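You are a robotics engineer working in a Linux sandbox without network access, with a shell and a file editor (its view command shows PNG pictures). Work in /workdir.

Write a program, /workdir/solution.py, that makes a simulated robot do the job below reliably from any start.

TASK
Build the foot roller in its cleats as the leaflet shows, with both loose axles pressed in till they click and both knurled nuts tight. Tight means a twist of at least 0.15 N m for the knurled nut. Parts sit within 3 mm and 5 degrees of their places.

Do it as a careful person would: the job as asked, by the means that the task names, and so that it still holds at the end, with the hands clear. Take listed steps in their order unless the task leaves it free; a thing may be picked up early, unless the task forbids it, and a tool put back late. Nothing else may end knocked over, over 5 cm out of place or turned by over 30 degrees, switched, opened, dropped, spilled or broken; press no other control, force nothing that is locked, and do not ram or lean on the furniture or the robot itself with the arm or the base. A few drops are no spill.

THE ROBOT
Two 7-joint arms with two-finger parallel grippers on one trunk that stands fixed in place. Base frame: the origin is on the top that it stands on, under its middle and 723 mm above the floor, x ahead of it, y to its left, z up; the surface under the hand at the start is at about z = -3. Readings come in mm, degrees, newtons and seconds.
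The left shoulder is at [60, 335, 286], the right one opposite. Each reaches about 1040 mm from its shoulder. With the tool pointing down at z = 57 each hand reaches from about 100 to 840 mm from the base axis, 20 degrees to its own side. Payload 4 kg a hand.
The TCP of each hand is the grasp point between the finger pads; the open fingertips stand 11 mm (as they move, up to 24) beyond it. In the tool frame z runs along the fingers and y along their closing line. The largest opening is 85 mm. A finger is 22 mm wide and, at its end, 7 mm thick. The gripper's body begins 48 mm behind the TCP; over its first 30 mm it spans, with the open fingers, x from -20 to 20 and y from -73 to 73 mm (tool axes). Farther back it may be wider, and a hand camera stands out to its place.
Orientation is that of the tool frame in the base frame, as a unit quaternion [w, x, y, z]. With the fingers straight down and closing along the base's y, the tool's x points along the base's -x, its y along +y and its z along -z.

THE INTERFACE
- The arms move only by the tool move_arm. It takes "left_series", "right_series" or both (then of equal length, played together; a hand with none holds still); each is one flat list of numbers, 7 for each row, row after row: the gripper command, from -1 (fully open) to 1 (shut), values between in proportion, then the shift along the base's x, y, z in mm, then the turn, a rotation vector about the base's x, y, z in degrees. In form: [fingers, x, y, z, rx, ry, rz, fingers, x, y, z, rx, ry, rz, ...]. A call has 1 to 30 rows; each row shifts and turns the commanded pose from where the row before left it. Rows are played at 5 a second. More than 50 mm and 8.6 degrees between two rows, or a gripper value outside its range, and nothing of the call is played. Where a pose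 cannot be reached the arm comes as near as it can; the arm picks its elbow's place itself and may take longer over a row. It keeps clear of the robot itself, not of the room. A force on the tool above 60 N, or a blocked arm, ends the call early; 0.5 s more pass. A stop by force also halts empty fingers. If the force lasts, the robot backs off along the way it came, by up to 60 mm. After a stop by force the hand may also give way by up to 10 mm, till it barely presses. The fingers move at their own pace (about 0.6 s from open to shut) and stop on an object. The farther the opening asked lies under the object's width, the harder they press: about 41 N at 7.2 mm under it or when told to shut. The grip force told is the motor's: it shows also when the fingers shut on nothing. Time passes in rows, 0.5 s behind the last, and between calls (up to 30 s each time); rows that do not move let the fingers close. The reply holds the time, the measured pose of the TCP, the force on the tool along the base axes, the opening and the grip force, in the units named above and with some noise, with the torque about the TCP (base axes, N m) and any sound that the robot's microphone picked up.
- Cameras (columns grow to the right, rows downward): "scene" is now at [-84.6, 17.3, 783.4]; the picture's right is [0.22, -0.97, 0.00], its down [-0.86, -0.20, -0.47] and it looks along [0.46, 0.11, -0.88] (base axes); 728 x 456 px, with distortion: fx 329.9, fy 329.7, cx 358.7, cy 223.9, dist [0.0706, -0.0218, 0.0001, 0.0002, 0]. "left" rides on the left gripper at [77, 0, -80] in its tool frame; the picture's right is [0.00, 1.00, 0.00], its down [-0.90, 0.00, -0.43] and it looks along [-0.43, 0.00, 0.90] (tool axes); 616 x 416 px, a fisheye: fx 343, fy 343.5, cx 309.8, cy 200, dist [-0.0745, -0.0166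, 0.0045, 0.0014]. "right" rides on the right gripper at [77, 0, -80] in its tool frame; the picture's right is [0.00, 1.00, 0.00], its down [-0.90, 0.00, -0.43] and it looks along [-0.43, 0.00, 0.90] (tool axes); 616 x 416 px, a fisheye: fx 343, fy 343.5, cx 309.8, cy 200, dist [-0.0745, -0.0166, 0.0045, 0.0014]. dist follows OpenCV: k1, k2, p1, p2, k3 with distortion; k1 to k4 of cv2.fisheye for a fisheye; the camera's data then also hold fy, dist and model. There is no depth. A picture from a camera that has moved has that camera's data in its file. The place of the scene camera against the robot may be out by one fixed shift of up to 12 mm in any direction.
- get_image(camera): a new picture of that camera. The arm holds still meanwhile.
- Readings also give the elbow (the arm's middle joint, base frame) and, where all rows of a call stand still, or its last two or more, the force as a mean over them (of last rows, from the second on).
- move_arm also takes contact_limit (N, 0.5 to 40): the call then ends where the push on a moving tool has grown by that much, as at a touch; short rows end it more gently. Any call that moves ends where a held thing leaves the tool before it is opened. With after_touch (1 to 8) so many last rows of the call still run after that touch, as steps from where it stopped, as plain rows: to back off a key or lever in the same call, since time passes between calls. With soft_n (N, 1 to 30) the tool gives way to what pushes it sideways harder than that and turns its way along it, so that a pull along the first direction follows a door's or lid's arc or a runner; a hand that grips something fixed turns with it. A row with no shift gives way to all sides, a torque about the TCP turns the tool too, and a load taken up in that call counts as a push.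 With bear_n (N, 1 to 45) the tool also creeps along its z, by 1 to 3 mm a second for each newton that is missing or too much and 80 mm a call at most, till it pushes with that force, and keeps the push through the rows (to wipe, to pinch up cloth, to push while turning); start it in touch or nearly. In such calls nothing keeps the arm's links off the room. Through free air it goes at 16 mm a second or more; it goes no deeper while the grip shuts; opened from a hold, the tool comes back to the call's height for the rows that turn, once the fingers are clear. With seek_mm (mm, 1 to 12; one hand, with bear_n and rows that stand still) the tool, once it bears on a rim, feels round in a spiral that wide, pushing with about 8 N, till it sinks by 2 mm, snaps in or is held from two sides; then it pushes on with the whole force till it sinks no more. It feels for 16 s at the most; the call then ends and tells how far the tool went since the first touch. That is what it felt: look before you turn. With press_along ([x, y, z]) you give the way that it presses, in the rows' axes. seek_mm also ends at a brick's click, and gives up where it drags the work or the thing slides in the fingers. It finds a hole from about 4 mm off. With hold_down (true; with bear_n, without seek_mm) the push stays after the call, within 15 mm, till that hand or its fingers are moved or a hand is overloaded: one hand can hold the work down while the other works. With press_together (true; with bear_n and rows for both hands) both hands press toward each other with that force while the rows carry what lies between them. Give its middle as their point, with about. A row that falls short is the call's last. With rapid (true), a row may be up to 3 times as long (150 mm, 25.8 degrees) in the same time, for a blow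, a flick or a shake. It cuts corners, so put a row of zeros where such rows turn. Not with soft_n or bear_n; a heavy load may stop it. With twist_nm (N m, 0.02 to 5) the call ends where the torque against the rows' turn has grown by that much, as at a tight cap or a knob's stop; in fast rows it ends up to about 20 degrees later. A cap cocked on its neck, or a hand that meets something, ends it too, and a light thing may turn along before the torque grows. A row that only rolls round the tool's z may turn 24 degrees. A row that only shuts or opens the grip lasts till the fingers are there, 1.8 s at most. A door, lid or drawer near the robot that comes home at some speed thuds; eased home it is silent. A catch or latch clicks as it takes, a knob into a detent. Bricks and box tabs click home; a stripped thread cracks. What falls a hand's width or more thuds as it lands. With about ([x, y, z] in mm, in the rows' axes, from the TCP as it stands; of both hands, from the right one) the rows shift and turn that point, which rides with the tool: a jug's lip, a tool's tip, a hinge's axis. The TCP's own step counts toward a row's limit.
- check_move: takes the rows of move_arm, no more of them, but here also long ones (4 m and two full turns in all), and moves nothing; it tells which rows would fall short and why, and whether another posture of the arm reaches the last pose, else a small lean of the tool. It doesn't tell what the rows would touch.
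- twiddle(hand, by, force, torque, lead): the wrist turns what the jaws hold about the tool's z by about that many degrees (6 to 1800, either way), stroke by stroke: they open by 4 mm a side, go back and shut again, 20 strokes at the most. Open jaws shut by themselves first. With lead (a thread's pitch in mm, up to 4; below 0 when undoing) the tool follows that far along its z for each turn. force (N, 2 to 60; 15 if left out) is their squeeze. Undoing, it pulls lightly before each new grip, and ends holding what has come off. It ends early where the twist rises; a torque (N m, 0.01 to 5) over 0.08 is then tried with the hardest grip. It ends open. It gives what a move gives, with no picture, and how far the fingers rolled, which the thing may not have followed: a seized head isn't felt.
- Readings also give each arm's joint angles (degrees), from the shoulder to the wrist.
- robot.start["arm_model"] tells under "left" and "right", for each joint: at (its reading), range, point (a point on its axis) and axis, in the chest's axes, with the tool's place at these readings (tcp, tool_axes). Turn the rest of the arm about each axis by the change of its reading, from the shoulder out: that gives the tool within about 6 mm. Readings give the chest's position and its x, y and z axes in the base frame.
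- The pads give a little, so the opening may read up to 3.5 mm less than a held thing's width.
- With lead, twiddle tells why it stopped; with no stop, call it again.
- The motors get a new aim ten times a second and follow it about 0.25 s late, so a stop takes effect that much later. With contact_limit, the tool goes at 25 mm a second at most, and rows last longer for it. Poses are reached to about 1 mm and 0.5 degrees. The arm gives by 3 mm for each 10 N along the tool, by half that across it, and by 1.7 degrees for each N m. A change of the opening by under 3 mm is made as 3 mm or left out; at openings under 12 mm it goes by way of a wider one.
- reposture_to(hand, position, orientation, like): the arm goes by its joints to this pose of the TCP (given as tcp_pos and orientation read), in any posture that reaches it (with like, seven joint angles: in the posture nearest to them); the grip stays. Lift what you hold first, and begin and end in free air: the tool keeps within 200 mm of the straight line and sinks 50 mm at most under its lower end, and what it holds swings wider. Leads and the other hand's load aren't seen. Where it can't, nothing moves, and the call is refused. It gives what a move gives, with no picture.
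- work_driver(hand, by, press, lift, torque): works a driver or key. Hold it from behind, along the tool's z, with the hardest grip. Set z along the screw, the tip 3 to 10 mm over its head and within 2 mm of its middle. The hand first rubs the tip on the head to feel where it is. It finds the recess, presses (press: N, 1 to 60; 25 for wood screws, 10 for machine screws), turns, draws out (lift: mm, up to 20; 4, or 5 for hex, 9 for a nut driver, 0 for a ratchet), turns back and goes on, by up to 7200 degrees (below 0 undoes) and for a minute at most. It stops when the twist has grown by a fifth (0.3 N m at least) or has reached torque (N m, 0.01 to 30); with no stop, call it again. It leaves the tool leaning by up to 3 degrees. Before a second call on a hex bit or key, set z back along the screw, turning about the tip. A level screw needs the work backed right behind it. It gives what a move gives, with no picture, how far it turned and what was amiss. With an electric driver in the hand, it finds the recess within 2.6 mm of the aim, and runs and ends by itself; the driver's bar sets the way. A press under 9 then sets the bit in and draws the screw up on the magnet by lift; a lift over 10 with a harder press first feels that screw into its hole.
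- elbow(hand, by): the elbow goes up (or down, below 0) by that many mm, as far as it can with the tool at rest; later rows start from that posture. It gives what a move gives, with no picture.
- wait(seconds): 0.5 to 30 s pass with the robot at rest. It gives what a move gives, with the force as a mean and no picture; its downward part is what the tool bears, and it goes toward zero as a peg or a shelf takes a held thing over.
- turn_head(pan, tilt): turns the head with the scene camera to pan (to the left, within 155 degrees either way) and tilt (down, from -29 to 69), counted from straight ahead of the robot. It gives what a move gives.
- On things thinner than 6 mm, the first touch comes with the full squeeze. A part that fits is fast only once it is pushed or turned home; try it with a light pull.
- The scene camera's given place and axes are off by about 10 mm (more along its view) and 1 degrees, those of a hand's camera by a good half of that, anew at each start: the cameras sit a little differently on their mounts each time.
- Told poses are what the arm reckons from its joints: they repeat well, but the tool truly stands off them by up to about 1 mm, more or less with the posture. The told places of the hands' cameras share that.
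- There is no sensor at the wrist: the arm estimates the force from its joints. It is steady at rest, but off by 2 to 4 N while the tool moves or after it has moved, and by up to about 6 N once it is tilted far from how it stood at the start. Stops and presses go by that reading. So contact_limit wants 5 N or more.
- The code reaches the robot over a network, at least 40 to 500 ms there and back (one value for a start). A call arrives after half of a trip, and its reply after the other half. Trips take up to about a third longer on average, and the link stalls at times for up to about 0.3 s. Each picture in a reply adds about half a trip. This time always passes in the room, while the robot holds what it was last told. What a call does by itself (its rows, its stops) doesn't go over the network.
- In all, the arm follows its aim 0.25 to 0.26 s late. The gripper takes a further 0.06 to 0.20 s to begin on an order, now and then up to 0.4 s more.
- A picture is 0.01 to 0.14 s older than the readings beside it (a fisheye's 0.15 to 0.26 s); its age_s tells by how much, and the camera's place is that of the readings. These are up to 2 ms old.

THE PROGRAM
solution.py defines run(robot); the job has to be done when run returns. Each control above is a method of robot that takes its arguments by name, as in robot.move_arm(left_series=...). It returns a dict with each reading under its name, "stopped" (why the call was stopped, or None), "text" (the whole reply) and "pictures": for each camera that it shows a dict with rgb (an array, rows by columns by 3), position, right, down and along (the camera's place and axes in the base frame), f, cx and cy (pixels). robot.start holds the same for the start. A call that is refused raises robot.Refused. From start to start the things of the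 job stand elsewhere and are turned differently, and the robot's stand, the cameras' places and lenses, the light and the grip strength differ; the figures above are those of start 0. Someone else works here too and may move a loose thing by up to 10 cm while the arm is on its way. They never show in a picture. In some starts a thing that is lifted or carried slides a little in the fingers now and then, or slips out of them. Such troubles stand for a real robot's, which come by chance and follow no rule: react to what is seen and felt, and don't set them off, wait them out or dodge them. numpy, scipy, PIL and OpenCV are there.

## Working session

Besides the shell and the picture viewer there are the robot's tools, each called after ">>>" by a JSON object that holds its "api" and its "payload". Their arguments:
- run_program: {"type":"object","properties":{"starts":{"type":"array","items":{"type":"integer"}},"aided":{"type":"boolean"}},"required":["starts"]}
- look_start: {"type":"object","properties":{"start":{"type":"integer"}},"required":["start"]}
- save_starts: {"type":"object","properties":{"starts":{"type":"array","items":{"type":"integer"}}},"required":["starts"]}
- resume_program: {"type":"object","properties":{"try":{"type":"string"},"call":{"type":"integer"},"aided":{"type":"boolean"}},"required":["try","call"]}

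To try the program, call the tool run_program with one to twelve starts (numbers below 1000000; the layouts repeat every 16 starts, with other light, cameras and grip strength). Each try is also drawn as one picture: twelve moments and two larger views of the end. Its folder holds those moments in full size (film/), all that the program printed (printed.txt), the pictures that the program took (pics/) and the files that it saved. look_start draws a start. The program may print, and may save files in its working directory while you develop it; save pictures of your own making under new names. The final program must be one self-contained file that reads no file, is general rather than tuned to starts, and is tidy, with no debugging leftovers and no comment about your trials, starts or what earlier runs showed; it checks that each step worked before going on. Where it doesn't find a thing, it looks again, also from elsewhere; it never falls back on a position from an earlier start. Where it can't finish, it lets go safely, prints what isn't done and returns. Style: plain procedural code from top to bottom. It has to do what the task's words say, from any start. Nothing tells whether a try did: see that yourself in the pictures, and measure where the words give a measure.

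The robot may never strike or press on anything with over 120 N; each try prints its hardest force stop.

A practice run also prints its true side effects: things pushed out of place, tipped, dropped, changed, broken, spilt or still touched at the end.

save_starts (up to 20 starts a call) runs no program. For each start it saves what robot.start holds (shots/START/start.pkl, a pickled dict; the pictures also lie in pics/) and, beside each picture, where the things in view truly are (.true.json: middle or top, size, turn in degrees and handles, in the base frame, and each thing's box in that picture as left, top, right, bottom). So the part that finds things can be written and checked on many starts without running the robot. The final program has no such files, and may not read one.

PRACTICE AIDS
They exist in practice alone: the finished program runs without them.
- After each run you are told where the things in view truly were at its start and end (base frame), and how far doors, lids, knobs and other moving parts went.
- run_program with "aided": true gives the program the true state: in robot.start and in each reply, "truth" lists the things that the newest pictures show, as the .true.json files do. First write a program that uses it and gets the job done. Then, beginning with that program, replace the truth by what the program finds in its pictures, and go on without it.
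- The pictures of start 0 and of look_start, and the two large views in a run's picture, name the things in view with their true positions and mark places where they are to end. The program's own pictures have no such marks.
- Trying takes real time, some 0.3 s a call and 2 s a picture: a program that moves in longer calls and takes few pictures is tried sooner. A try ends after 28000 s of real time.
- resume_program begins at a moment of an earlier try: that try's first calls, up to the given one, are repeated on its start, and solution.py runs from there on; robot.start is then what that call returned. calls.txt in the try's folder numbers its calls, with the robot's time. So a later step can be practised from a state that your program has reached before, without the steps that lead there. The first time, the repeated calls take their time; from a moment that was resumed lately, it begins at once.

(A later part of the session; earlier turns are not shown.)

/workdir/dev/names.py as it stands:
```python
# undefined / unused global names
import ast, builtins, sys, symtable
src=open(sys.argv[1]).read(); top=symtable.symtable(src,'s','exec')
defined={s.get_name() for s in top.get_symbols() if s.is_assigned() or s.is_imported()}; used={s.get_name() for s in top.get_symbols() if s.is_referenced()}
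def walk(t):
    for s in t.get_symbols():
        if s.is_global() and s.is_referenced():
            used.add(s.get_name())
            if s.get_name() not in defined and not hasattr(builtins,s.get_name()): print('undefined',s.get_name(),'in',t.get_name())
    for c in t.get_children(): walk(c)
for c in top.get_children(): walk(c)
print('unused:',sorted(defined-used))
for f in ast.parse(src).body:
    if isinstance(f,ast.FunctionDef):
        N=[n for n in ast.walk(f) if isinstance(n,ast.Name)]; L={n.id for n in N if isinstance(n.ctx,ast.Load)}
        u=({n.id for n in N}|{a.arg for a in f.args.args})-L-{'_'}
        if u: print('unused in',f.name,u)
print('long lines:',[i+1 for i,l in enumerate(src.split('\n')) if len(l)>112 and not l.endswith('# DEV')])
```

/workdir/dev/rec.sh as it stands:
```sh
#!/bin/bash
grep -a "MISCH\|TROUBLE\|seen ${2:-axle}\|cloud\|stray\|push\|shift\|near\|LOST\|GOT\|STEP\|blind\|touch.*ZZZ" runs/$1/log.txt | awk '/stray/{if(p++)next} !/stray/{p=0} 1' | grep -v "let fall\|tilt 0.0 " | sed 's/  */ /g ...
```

```bash
cd /workdir && for r in 52 53 55 56; do echo == $r; dev/rec.sh 047_start$r | sed -E 's/near (\w+) .*->/near \1 ->/; s/ to \[.*//; s/grow.*tilt/tilt/; s/\[[0-9]+, [0-9, ]+\]//; s/^\[[0-9]+ c[0-9]+ /[/; s/\] [0-9.]+ \[[^]]*0\. \]$/]/; s/(\.[0-9])[0-9]/\1/g' ; done
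```

```text
== 52
[v24] STEP 0 axle 26.0 -12 real 139
[v25] MISCHIEF axle way [ 64.5 -125.9]
[v37] seen axle [419.3 -27.5 10.8] match 0.9 tilt 89.6 [ 0.9 -0.3 -0.0] [1.2 1. 0.7 0. 0.2]
[v38] MISCHIEF axle frame [-99.2 -20.1 ]
[v50] seen axle [419.5 -27.6 11.2] match 0.9 tilt 89.6 [ 0.9 -0.3 -0.0] [ 1. 0.7 1. -0.5 0.7]
[v52] cloud 357 [135.5 56.5 -0.2] [ 74.8 105.6 20. ]
[v56] stray [130.3 55.4 -3.5] [-0.5 -0.8 -0. ] 401 0.9 0.2 80
[v60] near axle -> axle [418.4 -27.3 9.4] [ 0.9 -0.3 -0. ] 0.9  [ nan nan nan -0.2]
[v60] shift axle tilt 89.9
[v65] near axle -> axle [392.3 9.1 9.9] [ 0.9 -0.1 -0. ] 0.9  [ nan nan nan -0.7]
[v65] shift axle tilt 89.8
[v67] STEP 1 axle -26.0 -12 real 574
[v67] shift axle tilt 90.0
[v72] near axle -> axle [278.2 57.5 9.7] [-0.7 0.6 -0. ] 1.0  [ nan nan nan -0.5]
[v72] shift axle tilt 90.0
[v86] seen axle [386.4 76.4 11.4] match 0.9 tilt 89.9 [-1. 0.0 0. ] [1.2 nan 1. nan 0.5 ]
[v90] near axle -> axle [385.9 76.0 10.1] [-1. 0.0 0. ] 1.0  [ nan nan -0.7]
[v90] shift axle tilt 89.9
[v95] near axle -> axle [391.7 9.8 9.9 ] [-0.9 0.1 0. ] 0.9  [nan nan nan -1.]
[v95] shift axle tilt 89.9
[v97] STEP 2 fluted 26.0 0.0 real 871
[v98] MISCHIEF fluted cheek [-38.8 121.1]
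[v111] MISCHIEF fluted frame [11.4 6.0]
[v124] STEP 3 grooved 78.0 0.0 real 1034
[v125] MISCHIEF grooved frame [ 2.6 -24.7 ]
[v138] GOT grooved
[v138] TROUBLE dummy
[v138] STEP 3 nut 78.0 124 real 1115
[v139] MISCHIEF nut frame [-7.7 39.1]
[v152] GOT nut
[v152] TROUBLE dummy
== 53
[v24] STEP 0 axle 26.0 -12 real 136
[v25] MISCHIEF axle frame [-23.7 7.6]
[v37] seen axle [314.1 93.5 23.5] match 0.7 tilt 81.7 [-0.0 0.9 0.1] [nan nan nan nan nan]
[v38] MISCHIEF axle frame [-80.5 -24.5]
[v50] seen axle [258.9 80.2 17.9] match 0.9 tilt 89.7 [ 0.0 -1. -0. ] [0. 0.5 0.5 0.7 nan]
[v51] cloud 726 [313.7 104.5 31.7 ] [ 17.0 132.0 108. ]
[v55] stray [312.3 114.8 26.0] [ 0.0 -0.9 -0.1] 459 0.9 0.1 80
[v59] near axle -> axle [258.5 79.8 17.7] [ 0.0 -1. -0. ] 0.9  [-0.5 -0.7 -0.5 -0.2]
[v59] shift axle tilt 81.3
[v64] near axle -> axle [438.4 21.3 17.3] [ 0.5 -0.8 -0. ] 0.9  [-0.5 -0.5 -0.5 -0.2]
[v64] shift axle tilt 89.8
[v66] STEP 1 axle -26.0 -12 real 481
[v66] shift axle tilt 89.8
[v68] MISCHIEF axle way [ 67.0 -177.9 ]
[v80] seen axle [371.7 64.7 17.0] match 0.9 tilt 89.8 [-0.5 0.8 0. ] [-0.2 -0.5 0. -0.5 -1. ]
[v84] near axle -> axle [371.0 64.6 17.6] [-0.5 0.8 -0. ] 0.9  [-0.7 -0.5 -0.5 -0.5 ]
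[v84] shift axle tilt 89.8
[v89] near axle -> axle [439.6 21.3 17.2] [-0.5 0.8 -0. ] 0.9  [-0.7 -0.5 -0.5 -0.7]
[v89] shift axle tilt 89.9
[v91] STEP 2 fluted 26.0 0.0 real 718
[v92] MISCHIEF fluted frame [-97.8 -0.0]
[v107] MISCHIEF fluted frame [-61.9 22.8]
[v120] STEP 3 grooved 78.0 0.0 real 904
[v121] MISCHIEF grooved frame [85.1 10.7]
[v134] GOT grooved
[v134] TROUBLE dummy
[v134] STEP 3 nut 78.0 124 real 976
[v135] MISCHIEF nut frame [-65.3 28.4]
[v148] GOT nut
[v148] TROUBLE dummy
== 55
[v24] STEP 0 axle 26.0 -12 real 147
[v25] MISCHIEF axle way [ 77.0 -127.8]
[v37] seen axle [277.5 -90.5 18.3] match 0.9 tilt 89.9 [-0.9 -0.3 -0. ] [0.7 0.7 1.5 1.5 0.7]
[v38] MISCHIEF axle way [ 186.3 -291.8]
[v50] seen axle [277.5 -90.5 18.0] match 0.9 tilt 89.9 [-0.9 -0.3 -0. ] [1.2 0.7 1.5 1.2 0.7]
[v51] cloud 379 [ 399.1 -244.1 19.0] [126.9 31.8 48. ]
[v55] stray [ 402.4 -243.1 18.0] [-0.9 0.1 0.0] 538 0.9 1.0 80
[v59] near axle -> axle [277.1 -90.6 17.3] [-0.9 -0.3 -0. ] 0.9  [-0.7 nan -0.5 -1. ]
[v59] shift axle tilt 89.9
[v61] STEP 1 axle -26.0 -12 real 493
[v61] shift axle tilt 89.6
[v66] near axle -> axle [ 364.2 -111.4 17.1] [-0.8 -0.4 -0. ] 0.9  [-0.2 -0.7 nan -0.7]
[v66] shift axle tilt 89.8
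[v68] MISCHIEF axle frame [ 4.8 -35.1]
[v81] cloud 469 [240.5 23.7 27.0] [103.3 63.5 56. ]
[v85] stray [238.6 24.5 26.8] [0.8 0.4 0.1] 316 0.9 -0.0 80
[v85] shift axle tilt 82.0
[v90] near axle -> axle [307.7 -48.8 17.3] [-0.9 -0.4 -0. ] 0.9  [0.7 nan nan 1.2]
[v90] shift axle tilt 89.8
[v92] STEP 2 fluted 26.0 0.0 real 904
[v93] MISCHIEF fluted frame [ -0.5 -16.0]
[v107] cloud 145 [273.7 46.4 51.0] [25.4 28.7 44. ]
[v111] stray [271.1 57.4 39.1] [ 0. -0. 1.] 168 0.8 -0.1 80
[v112] MISCHIEF fluted frame [-96.2 -16.4]
[v126] cloud 121 [273.7 46.1 51.0] [25.2 24.9 44. ]
[v130] stray [271.0 57.3 39.1] [ 0. -0. 1.] 177 0.8 -0.1 80
[v131] STEP 3 grooved 78.0 0.0 real 1190
[v132] MISCHIEF grooved leaf [ 176.1 -185.2]
[v145] GOT grooved
[v145] TROUBLE dummy
[v145] STEP 3 nut 78.0 124 real 1287
[v146] MISCHIEF nut leaf [ 176.1 -191.3]
[v159] GOT nut
[v159] TROUBLE dummy
== 56
[v24] STEP 0 axle 26.0 -12 real 135
[v25] MISCHIEF axle frame [10.6 18.2]
[v37] seen axle [119.3 17.1 -2.5] match 0.9 tilt 89.1 [-0.7 0.6 -0.0] [-1. nan]
[v38] MISCHIEF axle way [ 109.8 -239.0]
[v50] seen axle [ 442.7 -250.8 10.8] match 0.9 tilt 89.9 [ 0.6 0.7 -0. ] [nan nan nan nan nan]
[v52] cloud 486 [144.8 2.5 7.5] [90.2 68.2 68. ]
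[v56] stray [119.3 16.9 -2.8] [-0.7 0.6 -0.0] 347 0.9 0.7 80
[v60] near axle -> axle [ 442.5 -251.0 10.3] [ 0.6 0.7 -0. ] 0.9  [nan nan nan nan]
[v60] shift axle tilt 89.6
[v65] near axle -> axle [ 326.2 -104.1 10.0] [-0.9 -0.1 -0. ] 1.0  [nan nan nan -1.]
[v65] shift axle tilt 89.7
[v67] STEP 1 axle -26.0 -12 real 713
[v67] shift axle tilt 89.7
[v72] near axle -> axle [ 395.3 -153. 10.3] [-0.3 -0.9 -0. ] 0.9  [0.5 0.5 1.2 0.5 ]
[v72] shift axle tilt 89.8
[v74] MISCHIEF axle frame [-66.6 0.6]
[v86] seen axle [383.7 -46.4 9.7] match 0.8 tilt 89.8 [ 0.9 0.3 -0. ] [-0.7 -0.2 -0.5 -0.7 -1. ]
[v90] near axle -> axle [383.7 -46.9 10.3] [0.9 0.3 0.0] 1.0  [nan nan 0. -1.]
[v90] shift axle tilt 89.6
[v95] near axle -> axle [ 326.6 -103.5 10. ] [ 0.9 0.1 -0. ] 1.0  [ nan nan nan -0.5]
[v95] shift axle tilt 89.9
[v97] STEP 2 fluted 26.0 0.0 real 1003
[v98] MISCHIEF fluted cheek [15.2 99.7]
[v112] cloud 208 [334.3 124.6 43.5] [30.1 36.8 44. ]
[v116] stray [335.4 119.3 31.1 ] [0. 0. 1.] 210 0.9 -0.1 44
[v117] blind fluted
[v117] MISCHIEF fluted frame [ 30.9 -10.6]
[v130] STEP 3 grooved 78.0 0.0 real 1210
[v131] MISCHIEF grooved frame [30.8 28.4]
[v144] GOT grooved
[v144] TROUBLE dummy
[v144] STEP 3 nut 78.0 124 real 1304
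[v145] MISCHIEF nut frame [-48.5 -24.8]
[v158] TROUBLE the fingers did not get the nut
[v171] GOT nut
[v171] TROUBLE dummy
```

```bash
cd /workdir; ls; ls src dev; wc -l src/*; cat dev/conf.json; cat dev/build.sh dev/final.sh
```

```text
__pycache__
dev
lst.py
pics
runs
shots
solution.py
src
start0
v
dev:
base0.py
brief.sh
build.sh
case.py
cases.py
clean.py
conf.json
devtools.py
drops.py
ed.py
fake.py
final.sh
final_035.py
final_042.py
geo.py
kin0.py
l.sh
lab.py
mk_sights.py
mkparts.py
mont.py
names.py
nuts.py
parts
rec.sh
run_collect.py
seen.py
show.sh
sights.pkl
sights2.pkl
slides.py
slips.py
src_019
src_020
src_021
src_022b
src_026
src_032
src_042
t_axle.py
t_axle2.py
t_c41.py
t_first.py
t_flip.py
t_holes.py
t_hover.py
t_joint.py
t_learn.py
t_margin.py
t_mc.py
t_none.py
t_nut2.py
t_nut3.py
t_nut4.py
t_nut5.py
t_nut6.py
t_plan.py
t_resurvey.py
t_seen.py
t_size.py
t_sound.py
t_work.py
tw.py
x1.py
x2.py
x_axle.py
x_end.py
x_nut.py
x_ref.py
x_seek.py
y_drops.py

src:
10_head.py
20_pictures.py
30_motion.py
40_mat.py
45_calib.py
50_parts.py
55_survey.py
60_grasp.py
70_build.py
  126 src/10_head.py
   77 src/20_pictures.py
  466 src/30_motion.py
   43 src/40_mat.py
   86 src/45_calib.py
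  435 src/50_parts.py
  154 src/55_survey.py
  383 src/60_grasp.py
  344 src/70_build.py
 2114 total
{"plan":[[0,2,0],[1,1,0],[2,2,0],[10,1,1],[17,1,1]]}
#!/bin/bash
# development build with logging
cd /workdir
(cat src/10_head.py; echo "_CONF = $(cat dev/conf.json)  # DEV"; cat dev/devtools.py $(ls src/[2-9]*.py) $1) > solution.py; python3 -m py_compile solution.py
#!/bin/bash
# the clean build
cd /workdir
cat src/[1-9]*.py | grep -v "# DEV$" > ${1:-solution.py}; python3 -m py_compile ${1:-solution.py}; python3 dev/names.py ${1:-solution.py}; wc -l ${1:-solution.py}
```

```bash
cd /workdir; cat src/10_head.py src/20_pictures.py src/30_motion.py
```

```text
"""Builds the foot roller in its cleats, in the order of the leaflet.

Lengths are in mm and angles in degrees, in the base frame unless told otherwise.
"""
from itertools import chain, islice, product
from types import SimpleNamespace as Record

import cv2
import numpy as np
from scipy import ndimage
from scipy.optimize import least_squares
from scipy.spatial.transform import Rotation

UP = np.array([0.0, 0.0, 1.0])

# The robot.
SIDE = {"left": 1, "right": -1}
OTHER = {"left": "right", "right": "left"}
UPPER_ARM, FOREARM, HAND = 420.8, 314.3, 309.5
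FULL_OPENING = 85.2
PALM = 47.0  # how far the gripper's body begins behind the TCP
GIVE = 0.5  # how far the arm's aim lies beyond the tool for each newton that it presses with
CAMERA_PLACE = np.array([77.0, 0.0, -80.0])  # in the tool frame

# The kit's proportions. The real sizes are these times job.scale, which is measured.
SIZES = {"fluted": (34, 27), "grooved": (35.4, 36), "nut": (26.7, 20), "axle": (12, 137),
         "cheek": (216, 48, 16)}
BORES = {"fluted": 14.5, "grooved": 14, "cheek": 13}
# By how much the ends of the round parts narrow, and over what length.
TAPERS = {"fluted": (1.5, 3), "grooved": (1, 1.5), "nut": (1, 1), "axle": (1.7, 5)}
ROW = np.array([-1.5, -0.5, 0.5, 1.5]) * 52  # the axles' places along a cheek
CLEATS = np.array([(152, 68, 20), (238, 40, 20)])  # boxes round the two pairs, half sunk in the mat
SOCKET = np.array([15.6, 26])  # radius and height of the blocks that the loose axles stand in
MAT_SIZE = np.array([319, 858])
MAT_MIDDLE = np.array([30, -50, -8])  # from the middle of the base cheek, whose cleats are fixed to the mat
MAT_THICKNESS, HOLE_DEPTH = 14, 12
AXLE_HEIGHT, STUD_HEIGHT = 125, 134  # the ends of the loose and of the fixed axles, over the base cheek
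THREAD_PITCH = 1.25
STROKE = 288.0  # how far the wrist turns a nut in one grip, where it has room
TIGHT = 0.25  # N m; well over what is asked for, since the arm only estimates the twist
ONE_WAY_UP = ("axle", "nut")
GRIP_DEPTH = {"axle": 65, "fluted": 17, "grooved": 19, "cheek": 12, "nut": 12}
OFF_MIDDLE = {"axle": (0, 30, -30, 55, -55), "cheek": (0, 45, -45, 70, -70, 92, -92)}  # where to hold them
ATTEMPTS = 8  # at each step
CELL = 2.0  # the mesh of the maps that parts are sought in

# What the program has found out so far; run() fills it.
job = Record()


class Trouble(Exception):
    """A step did not work."""


# ------------------------------------------------------------------ geometry

def unit(v):
    v = np.asarray(v, float)
    return v / np.maximum(np.linalg.norm(v, axis=-1, keepdims=True), 1e-12)


def length(v):
    return np.linalg.norm(v, axis=-1)


def wrap(angle, period=360.0):
    return (angle + period / 2) % period - period / 2


def heading(v):
    return np.degrees(np.arctan2(v[1], v[0]))


def angle_between(a, b):
    return np.degrees(np.arccos(np.clip(unit(a) @ unit(b), -1, 1)))


def about_z(angle):
    c, s = np.cos(np.radians(angle)), np.sin(np.radians(angle))
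    return np.array([[c, -s, 0], [s, c, 0], [0, 0, 1]])


def about_y(angle):
    c, s = np.cos(np.radians(angle)), np.sin(np.radians(angle))
    return np.array([[c, 0, s], [0, 1, 0], [-s, 0, c]])


def turn_matrix(vector):
    return Rotation.from_rotvec(vector, degrees=True).as_matrix()


def turn_vector(matrix):
    return Rotation.from_matrix(matrix).as_rotvec(degrees=True)


def tool_axes(yaw, pitch=0.0):
    """Fingers down, then pitched about the closing line; pitch above 0 lowers the camera."""
    return about_z(yaw) @ about_y(180 - pitch)


def across(axis):
    """Two unit vectors square to the axis and to each other."""
    first = unit(np.cross(axis, np.eye(3)[np.argmin(np.abs(axis))]))
    return first, np.cross(axis, first)


def ring(axis, count):
    """Unit vectors spread evenly round the axis."""
    first, second = across(axis)
    angles = np.arange(count) * 2 * np.pi / count
    return np.outer(np.cos(angles), first) + np.outer(np.sin(angles), second)


def grid(xs, ys, z=0.0):
    x, y = np.meshgrid(xs, ys, indexing="ij")
    return np.stack([x, y, np.full(x.shape, float(z))], axis=-1)


def from_frame(frame, points):
    return frame.centre + np.asarray(points, float) @ frame.axes.T


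def to_frame(frame, points):
    return (np.asarray(points, float) - frame.centre) @ frame.axes


# ------------------------------------------------------------------ pictures

def lens_radius(lens, angle):
    """How far from the picture's middle, in focal lengths, a ray at this angle lands."""
    k = lens["dist"]
    if lens["model"] == "fisheye":
        t = np.minimum(angle, 1.5)
        return t * (1 + k[0] * t**2 + k[1] * t**4 + k[2] * t**6 + k[3] * t**8)
    t = np.tan(np.minimum(angle, 1.05))
    return t * (1 + k[0] * t**2 + k[1] * t**4 + k[4] * t**6)


def project(view, points):
    c = to_frame(view, points)
    off = np.hypot(c[..., 0], c[..., 1]) + 1e-9
    lens = view.lens
    gain = lens_radius(lens, np.arctan2(off, c[..., 2])) / off
    return np.stack([lens["cx"] + lens["f"] * gain * c[..., 0],
                     lens["cy"] + lens["fy"] * gain * c[..., 1]], axis=-1)


def rays(view, pixels):
    lens = view.lens
    flat = (np.asarray(pixels, float) - [lens["cx"], lens["cy"]]) / [lens["f"], lens["fy"]]
    table = np.linspace(0, 1.5, 1000)
    angle = np.interp(length(flat), lens_radius(lens, table), table)[..., None]
    return np.concatenate([unit(flat) * np.sin(angle), np.cos(angle)], axis=-1) @ view.axes.T


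def on_level(view, pixels, z):
    """Where the rays of these pixels meet the level z."""
    ray = rays(view, pixels)
    return view.centre + ray * ((z - view.centre[2]) / ray[..., 2])[..., None]


def sample(image, pixels):
    """The image's values between its pixels; 0 outside it."""
    return ndimage.map_coordinates(image, [pixels[..., 1], pixels[..., 0]], order=1)


def in_sight(view, pixels):
    """Which pixels of a hand camera's picture show the room, not the fingers or the lens's rim."""
    column, row = pixels[..., 0] - view.lens["cx"], pixels[..., 1] - view.lens["cy"]
    column, row = np.abs(column) / view.lens["f"], row / view.lens["fy"]
    rows, columns = view.red.shape
    inside = (pixels > 3).all(axis=-1) & (pixels < [columns - 4, rows - 12]).all(axis=-1)
    return inside & (np.hypot(column, row) < 0.93) & ((row < 0.11) | (column < view.opening / 300))


def make_view(picture):
    """A picture with its camera's pose and the measures of colour that the rest works on.

    Mat and table have about the same ratio of red to blue, in light and in shade; wood and
    brass have a far higher one. "warmth" is the logarithm of that ratio against the ground's,
    "tint" the red in excess of it, which blends evenly across a blurred edge.
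    """
    rgb = cv2.GaussianBlur(picture["rgb"].astype(np.float32), (0, 0), 0.7) + 8
    red, green, blue = cv2.split(rgb)
    ratio = np.log(red / blue)
    counts, edges = np.histogram(ratio[green > 0.6 * np.median(green)], 100, (-1, 1))
    ground = edges[np.argmax(ndimage.gaussian_filter1d(counts.astype(float), 3))] + 0.01
    axes = np.array([picture["right"], picture["down"], picture["along"]], float).T
    return Record(centre=np.array(picture["position"], float),
                  axes=Rotation.from_matrix(axes).as_matrix(),
                  lens={k: picture[k] for k in ("f", "fy", "cx", "cy", "dist", "model")},
                  red=red, green=green, warmth=ratio - np.float32(ground),
                  tint=red - blue * np.float32(np.exp(ground)),
                  greenness=np.log(green) - np.log(red * blue) / 2)


def largest_patch(mask):
    labels, count = ndimage.label(mask)
    if count == 0:
        return mask
    return labels == 1 + np.argmax(np.bincount(labels.ravel())[1:])


# ------------------------------------------------------------------ room to move

def box(centre, axes, half):
    return Record(centre=np.asarray(centre, float), axes=axes, half=np.asarray(half, float), kind=None)


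def cylinder(centre, axis, radius, height):
    """Like a box, but half holds two numbers: the radius and half the height."""
    return box(centre, np.column_stack([*across(axis), axis]), [radius, height / 2])


def post(foot, radius, height):
    return cylinder(np.asarray(foot) + UP * height / 2, UP, radius, height)


def distance(solid, points):
    """How far the points lie outside a box or cylinder; below 0 inside it."""
    local = np.abs(to_frame(solid, points))
    if len(solid.half) == 2:
        local = np.stack([length(local[..., :2]), local[..., 2]], axis=-1)
    beyond = local - solid.half
    return length(np.maximum(beyond, 0)) + np.minimum(beyond.max(axis=-1), 0)


def gap(balls, solids):
    """The least room between balls (rows of x, y, z, radius) and solids."""
    return min((np.min(distance(s, balls[:, :3]) - balls[:, 3]) for s in solids), default=1e3)


def fingertips(opening):
    """How far the fingertips stand beyond the TCP; they swing on links of 57 mm."""
    return np.sqrt(57**2 - (opening / 2 - 5.5) ** 2) - 32.7


def finger_balls(pose, opening):
    """Balls that fill out the fingers as they go from this opening to 14 mm less."""
    inner, tip = opening / 2, fingertips(max(opening - 14, 0))
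    outline = [(inner + 3.5, tip - 3, 3.5, 8), (inner + 6.5, tip - 11, 6.5, 6),
               (inner + 6.5, tip - 20, 6.5, 6), (inner + 6.5, tip - 30, 6.5, 6),
               (inner + 8, tip - 46, 8, 8), (inner + 22, tip - 49, 9, 8),
               (inner / 2 + 46, -48, 10, 8), (64, -72, 10, 9), (25, -60, 14, 8)]
    balls = np.array([(x * wide, side * y, z, radius) for y, z, radius, wide in outline
                      for x in (-1, 0, 1) for side in (-1, 1)])
    return np.column_stack([from_frame(pose, balls[:, :3]), balls[:, 3]])


def body_balls(pose):
    """Balls that fill out the gripper's body, its camera and the wrist behind them."""
    balls = np.array([(0, 0, -72, 25), (0, 0, -105, 40), (0, 0, -140, 40), (-42, 0, -95, 21),
                      (-42, 0, -118, 21), (84, 0, -100, 23), (55, 0, -112, 12),
                      (60, 25, -155, 32), (60, -25, -155, 32), (0, 0, -185, 44),
                      (0, 0, -230, 44), (0, 0, -270, 48)], float)
    return np.column_stack([from_frame(pose, balls[:, :3]), balls[:, 3]])


def part_balls(part):
    """Balls that fill out a part."""
    if part.kind == "cheek":
        radius = part.half[2]
        local = grid(np.linspace(-1, 1, 16), [-1, 0, 1]).reshape(-1, 3) * (part.half - radius)
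    else:
        radius = 5.0
        local = np.vstack([(part.half[0] - radius) * ring(UP, 8) + level * (part.half[1] - radius) * UP
                           for level in np.linspace(-1, 1, 2 + int(part.half[1] / 7))])
    return np.column_stack([from_frame(part, local), np.full(len(local), radius)])


def carried(pose, held):
    """The part that is held so in the tool frame, in the base frame."""
    return Record(**{**vars(held), "centre": from_frame(pose, held.centre), "axes": pose.axes @ held.axes})


def in_hand(pose, part):
    """The part in the tool frame."""
    return Record(**{**vars(part), "centre": to_frame(pose, part.centre), "axes": pose.axes.T @ part.axes})


def shoulder(hand):
    return np.array([60.0, 330.0 * SIDE[hand], 285.8])


def nearest_hands(point):
    return sorted(SIDE, key=lambda hand: length(point - shoulder(hand)))


def arm_pose(hand, joints):
    """The tool's pose at these joint angles, with balls that fill out upper arm and forearm."""
    side = SIDE[hand]
    axes = about_z(-side * joints[0]) @ about_y(joints[1])
    elbow = shoulder(hand) + UPPER_ARM * axes[:, 2]
    axes = axes @ about_z(side * joints[2]) @ about_y(joints[3])
    wrist = elbow + FOREARM * axes[:, 2]
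    axes = axes @ about_z(side * joints[4]) @ about_y(joints[5]) @ about_z(side * joints[6] + 180)
    line = np.vstack([np.linspace(shoulder(hand), elbow, 8)[2:], np.linspace(elbow, wrist, 6)])
    return Record(centre=wrist + HAND * axes[:, 2], axes=axes,
                  balls=np.column_stack([line, np.full(len(line), 56.0)]))


def posture(hand, pose):
    """Joint angles that reach the pose with the elbow on top, clear of their limits, or None."""
    reach = pose.centre - HAND * pose.axes[:, 2] - shoulder(hand)
    cosine = (reach @ reach - UPPER_ARM**2 - FOREARM**2) / (2 * UPPER_ARM * FOREARM)
    bend = np.degrees(np.arccos(np.clip(cosine, -1, 1)))
    if not 18 < bend < 141 or length(reach[:2]) < 110 or abs(heading(reach)) > 110:
        return None
    lean = angle_between(reach, UP) - heading([UPPER_ARM + FOREARM * cosine,
                                               FOREARM * np.sqrt(1 - cosine**2)])
    rest = (about_z(heading(reach)) @ about_y(lean + bend)).T @ pose.axes @ about_z(180)
    swivel = wrap(heading(rest[:, 2]), 180)
    rest = about_z(-swivel) @ rest
    nod = heading([rest[2, 2], rest[0, 2]])
    roll = heading((about_y(-nod) @ rest)[:, 0])
    if abs(nod) > 112 or abs(roll) > 165 or (abs(nod) < 14 and abs(swivel) > 12):
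        return None
    side = SIDE[hand]
    return np.array([-side * heading(reach), lean, 0, bend, side * swivel, nod, side * roll])


def fixtures(hand):
    """The walls round the table, the leaflet, and the stands of the head and of the other arm."""
    mat = job.mat
    deep, wide = mat.half
    walls = [box(from_frame(mat, [0, side * (wide + 305), 0]), mat.axes, [2000, 100, 2000]) for side in (-1, 1)]
    walls.append(box(from_frame(mat, [deep + 310, 0, 0]), mat.axes, [100, 2000, 2000]))
    return walls + [job.leaflet, post([15, 0, 0], 70, 300), post([-110, 0, 0], 110, 850),
                    post(shoulder(OTHER[hand]) * [1, 1, 0], 52, 400)]


def surroundings(hand):
    """The fixtures and the other arm."""
    other = arm_pose(OTHER[hand], joints_of(OTHER[hand]))
    line = [*other.balls[[0, 5, 11], :3], other.centre + 25 * other.axes[:, 2]]
    return fixtures(hand) + [cylinder((start + end) / 2, unit(end - start), radius, length(end - start) + 50)
                             for start, end, radius in zip(line, line[1:], (56, 56, 90))]


def arm_room(hand, joints, around):
    """The least room that arm and gripper's body have to the surroundings."""
    pose = arm_pose(hand, joints)
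    body = body_balls(pose)
    return min(gap(np.vstack([pose.balls, body]), around),
               gap(body, [post(shoulder(hand) * [1, 1, 0], 52, 340)]))


def hand_room(hand, pose, solids):
    """The least room that the gripper, and what it carries, has to the solids."""
    balls = [finger_balls(pose, width(hand)), body_balls(pose)]
    if job.held[hand] is not None:
        balls.append(part_balls(carried(pose, job.held[hand])))
    return gap(np.vstack(balls), solids)


def mat_solid():
    return box(job.mat.centre - 50 * UP, job.mat.axes, [*job.mat.half, 50])


def others_than(part):
    return [other for other in job.parts if other.identity is not part.identity]


def touching(part):
    """The things that the part lies on or against."""
    balls = part_balls(part)
    return [solid for solid in job.fixed + job.sockets + others_than(part) if gap(balls, [solid]) < 4]


def obstacles(but=None):
    """The table, the mat and all that stands on them."""
    solids = [box([400, 0, job.table - 100], np.eye(3), [3000, 3000, 100]), mat_solid(), job.leaflet]
    solids += [post(shoulder(hand) * [1, 1, 0], 50, 340) for hand in SIDE]
    return solids + job.fixed + job.sockets + (job.parts if but is None else others_than(but))


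# ------------------------------------------------------------------ moving

def tool(hand):
    w, x, y, z = job.now[hand + "_orientation"]
    return Record(centre=np.array(job.now[hand + "_tcp_pos"], float),
                  axes=Rotation.from_quat([x, y, z, w]).as_matrix())


def joints_of(hand):
    return np.array(job.now[hand + "_joint angles"], float)


def width(hand):
    return job.now[hand + "_grip_width"]


def shifted(pose, by):
    return Record(centre=pose.centre + by, axes=pose.axes)


def turned(pose, angle):
    return Record(centre=pose.centre, axes=about_z(angle) @ pose.axes)


def at_height(pose, z):
    return shifted(pose, UP * (z - pose.centre[2]))


def note(reply):
    job.now = reply
    job.heard += str(reply.get("heard") or "")
    if "left the tool" in (reply["stopped"] or ""):
        job.held = dict.fromkeys(SIDE)
    log(reply)  # DEV
    return reply


def play(hand, rows, **options):
    """Plays rows of shift and turn with the present grip. Returns why it stopped early, or None."""
    grip = 1 - 2 * job.opening[hand] / FULL_OPENING
    for first in range(0, len(rows), 30):
        series = [float(number) for row in rows[first:first + 30] for number in (grip, *row)]
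        stopped = note(job.robot.move_arm(**{hand + "_series": series}, **options))["stopped"]
        if stopped:
            return stopped
    return None


def move(hand, goal, step=45.0, rest=0, **options):
    """Goes straight to the goal, easing in and out. Returns why it stopped early, or None."""
    start = job.aim[hand]
    way = np.concatenate([goal.centre - start.centre, turn_vector(goal.axes @ start.axes.T)])
    need = max(length(way[:3]) / step, length(way[3:]) / 8.0)
    shares = np.ones(max(int(np.ceil(need)), 1))
    if need > 0.4 and step > 10:
        shares = np.array([0.4, *np.ones(max(int(np.ceil(need - 1.2)), 0)), 0.6, 0.2])
    stopped = play(hand, np.outer([*shares / shares.sum(), *[0] * rest], way), **options)
    if stopped and "contact_limit" in options:
        job.aim[hand] = shifted(goal, unit(way[:3]) * (unit(way[:3]) @ (tool(hand).centre - goal.centre)))
    else:
        job.aim[hand] = tool(hand) if stopped else goal
    return stopped


def press(hand, force, rows, **options):
    """Presses straight down with this force for so many rows, and eases off again."""
    stopped = move(hand, job.aim[hand], rest=rows, bear_n=force, **options)
    if not stopped:
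        job.aim[hand] = shifted(tool(hand), -GIVE * job.now[hand + "_wrist_force"][2] * UP)
        move(hand, tool(hand), 8)


def go(hand, goal):
    """A straight move through free air, made good once if it ends off the mark."""
    for tolerance in (1.6, 6):
        stopped = move(hand, goal)
        if stopped:
            raise Trouble(f"the {hand} hand was stopped ({stopped})")
        here = tool(hand)
        if max(length(here.centre - goal.centre), 2 * length(turn_vector(here.axes.T @ goal.axes))) < tolerance:
            return
        say("   off the mark", here.centre - goal.centre, turn_vector(here.axes.T @ goal.axes))  # DEV
        job.aim[hand] = here
    raise Trouble(f"the {hand} hand does not get where it was sent")


def set_fingers(hand, opening):
    job.opening[hand] = min(opening, FULL_OPENING)
    move(hand, job.aim[hand], rest=1)
    return width(hand)


def reposture(hand, pose, joints):
    """Goes by the joints to the pose, in the given posture. False if the robot refuses."""
    x, y, z, w = Rotation.from_matrix(pose.axes).as_quat().tolist()
    try:
        stopped = note(job.robot.reposture_to(hand=hand, position=pose.centre.tolist(),
                                              orientation=[w, x, y, z], like=joints.tolist()))["stopped"]
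    except job.robot.Refused:
        say("   refused", hand, joints_of(hand), joints)  # DEV
        return False
    job.aim[hand] = tool(hand) if stopped else pose
    if stopped:
        raise Trouble(f"the {hand} arm was stopped ({stopped})")
    return True


def swing(hand, goal, joints):
    """Goes by the joints to the goal. False if the robot refuses even a short stage of the way.

    The robot keeps to short ways and tilts a load only so far at a time, so it goes in stages.
    """
    way = np.linspace(joints_of(hand), joints, 25)
    poses = [arm_pose(hand, between) for between in way[:-1]] + [goal]
    tilt, done = 180 if job.held[hand] is None else 42, 0
    while done < 24:
        stage = next((i for i in range(done, 23) if length(poses[i].centre - poses[done].centre) > 400
                      or angle_between(poses[i].axes[2], poses[done].axes[2]) > tilt), 24)
        while not reposture(hand, poses[stage], way[stage]):
            stage = (done + stage) // 2
            if stage == done:
                return False
        done = stage
    return True


def is_singular(joints):
    """Whether two pairs of joints are nearly in line, so that the arm cannot tell the force on its tool."""
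    return np.hypot(joints[5], min(abs(joints[1]), abs(abs(joints[4]) - 90))) < 14


def swing_is_clear(hand, start, end):
    """Whether arm, hand and load keep their distance between two postures, or gain it from the start."""
    around, first = surroundings(hand), arm_pose(hand, start)
    solids = obstacles() + around
    least = min(5, arm_room(hand, start, around) - 1)
    cramped = min(8, hand_room(hand, first, solids) - 1)
    lowest = min(first.centre[2], arm_pose(hand, end).centre[2]) - 40
    count = int(np.abs(end - start) @ [1, 1, 1, 1, 0.5, 0.5, 0.3] / 3) + 4
    for share in np.sin(np.linspace(0, np.pi / 2, count)[1:]) ** 2:
        joints = start + share * (end - start)
        pose, margin = arm_pose(hand, joints), min(8 + 15 * np.sin(np.pi * share), cramped + 60 * share)
        if is_singular(joints) and not (is_singular(start) or is_singular(end)):
            return False
        if (pose.centre[2] < lowest or arm_room(hand, joints, around) < least
                or hand_room(hand, pose, solids) < margin):
            return False
    return True


def line_is_clear(hand, start, end, margin, elbow_room=5):
    """Whether the arm can follow a straight line, with this much room round hand and load."""
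    around, solids = surroundings(hand), obstacles()
    shift, turn = end.centre - start.centre, turn_vector(end.axes @ start.axes.T)
    before = None
    for share in np.linspace(0, 1, int(length(shift) / 18 + length(turn) / 8) + 2)[1:]:
        pose = Record(centre=start.centre + share * shift, axes=turn_matrix(share * turn) @ start.axes)
        joints = posture(hand, pose)
        if (joints is None or (before is not None and np.abs(joints - before).max() > 45)
                or arm_room(hand, joints, around) < elbow_room
                or hand_room(hand, pose, solids + around) < margin):
            return False
        before = joints
    return True


def stations(hand):
    """Postures that an arm may pass through. In the last it is out of the other's way."""
    side = SIDE[hand]
    roll = np.clip(joints_of(hand)[6], -120, 120)
    return [np.array([inward - side * job.mat.yaw, lean, 0, bend, 0, nod, roll])
            for inward, lean, bend, nod in ((20, 0, 103, 77), (45, 8, 92, 80), (15, -2, 88, 94),
                                            (20, -20, 128, 0), (0, 20, 100, 0), (12, -3, 55, 70))]


def swing_to(hand, goal, joints):
    """Swings to the goal, if need be by way of stations and raised postures. False if no way is clear."""
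    start = joints_of(hand)
    spare = [np.array([*station[:6], roll]) for station in stations(hand)
             for roll in (start[6] / 2 + joints[6] / 2, start[6], joints[6])]
    spare += [end + [0, -lean, 0, bend, 0, 0, 0] for end in (start, joints)
              for lean, bend in ((25, 0), (50, -30), (12, 0), (12, 10), (8, -10))
              if 10 < end[3] + bend < 143 and end[1] - lean > -20]
    routes = [[start]]
    for route in routes:
        if swing_is_clear(hand, route[-1], joints):
            return all(swing(hand, arm_pose(hand, via), via) for via in route[1:]) and swing(hand, goal, joints)
        clear = [swing_is_clear(hand, route[-1], via) for via in spare]
        routes += [route + [via] for via, is_clear in zip(spare, clear) if is_clear]
        spare = [via for via, is_clear in zip(spare, clear) if not is_clear]
    return False


def rise(hand, z):
    """Lifts the hand straight up toward the height z, as far as it can go."""
    start = job.aim[hand]
    for height in np.arange(z, start.centre[2] + 10, -30):
        if line_is_clear(hand, start, at_height(start, height), -2):
            return go(hand, at_height(start, height))


def park(hand):
    """Puts the arm up out of the other's way."""
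    if job.parked[hand]:
        return
    joints = stations(hand)[-1]
    if not swing_to(hand, arm_pose(hand, joints), joints):
        rise(hand, 360)
        if not swing_to(hand, arm_pose(hand, joints), joints):
            raise Trouble(f"the {hand} arm has no clear way up")
    job.parked[hand] = True


def reaches(hand, pose):
    """Whether the arm can hold the tool at this pose, once the other arm is out of the way."""
    joints = posture(hand, pose)
    if joints is None:
        return False
    return arm_room(hand, joints, fixtures(hand) + [post(shoulder(OTHER[hand]), 60, 470)]) > 10


def travel(hand, goal):
    """Takes the hand through free air to the goal, over what is in the way.

    It goes straight only where the elbow, which then picks its own place, has room to spare.
    """
    park(OTHER[hand])
    job.parked[hand] = False
    joints = posture(hand, goal)
    if joints is None:
        raise Trouble(f"the {hand} hand cannot reach there")
    start, now = job.aim[hand], joints_of(hand)
    if (np.abs(joints - now)[[1, 3, 4, 5, 6]].max() < 35 and abs(now[2]) < 10
            and length(goal.centre - start.centre) < 220 and line_is_clear(hand, start, goal, 9, 50)):
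        return go(hand, goal)
    for height in (0, 280, 400):
        rise(hand, height)
        over = at_height(goal, max(height, goal.centre[2]))
        while over.centre[2] > goal.centre[2] and not (posture(hand, over) is not None
                                                       and line_is_clear(hand, over, goal, 4)):
            over = at_height(goal, max(over.centre[2] - 30, goal.centre[2]))
        if swing_to(hand, over, posture(hand, over)):
            return go(hand, goal) if over.centre[2] > goal.centre[2] else None
    raise Trouble(f"the {hand} hand has no clear way there")


def gets_to(hand, goal):
    """Travels to the goal if it can. Returns whether it got there."""
    try:
        travel(hand, goal)
    except Trouble:
        return False
    return True


def look(camera):
    """A new picture, with a hand camera's pose set right once its mount is known."""
    view = make_view(job.robot.get_image(camera=camera)["pictures"][camera])
    view.camera = camera
    if camera in SIDE:
        view.tool, view.joints, view.opening = tool(camera), joints_of(camera), width(camera)
    keep(view)  # DEV
    return remounted(view, job.mount[camera]) if camera in job.mount else view


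def drift(hand, joints, errors):
    """The tool's true shift and turn against its reading, if the five middle joints are out by so much."""
    told, true = arm_pose(hand, joints), arm_pose(hand, joints + [0, *errors, 0])
    return Record(shift=true.centre - told.centre, turn=true.axes @ told.axes.T)


def remounted(view, mount):
    """The view set right by the mount: the camera's shift and turn in its own axes, and the joints' errors."""
    turn = drift(view.camera, view.joints, mount[6:]).turn
    centre = view.tool.centre + turn @ (from_frame(view, mount[:3]) - view.tool.centre)
    return Record(**{**vars(view), "centre": centre, "axes": turn @ view.axes @ turn_matrix(mount[3:6])})


def camera_pose(place, yaw, pitch):
    """The tool's pose that has the hand camera at this place."""
    axes = tool_axes(yaw, pitch)
    return Record(centre=place - axes @ CAMERA_PLACE, axes=axes)


def look_from(hand, poses):
    """A picture from the first of the poses that the hand can get to, or None."""
    for pose in poses:
        if reaches(hand, pose) and hand_room(hand, pose, obstacles()) > 15 and gets_to(hand, pose):
            move(hand, pose)
            return look(hand)
    return None
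```

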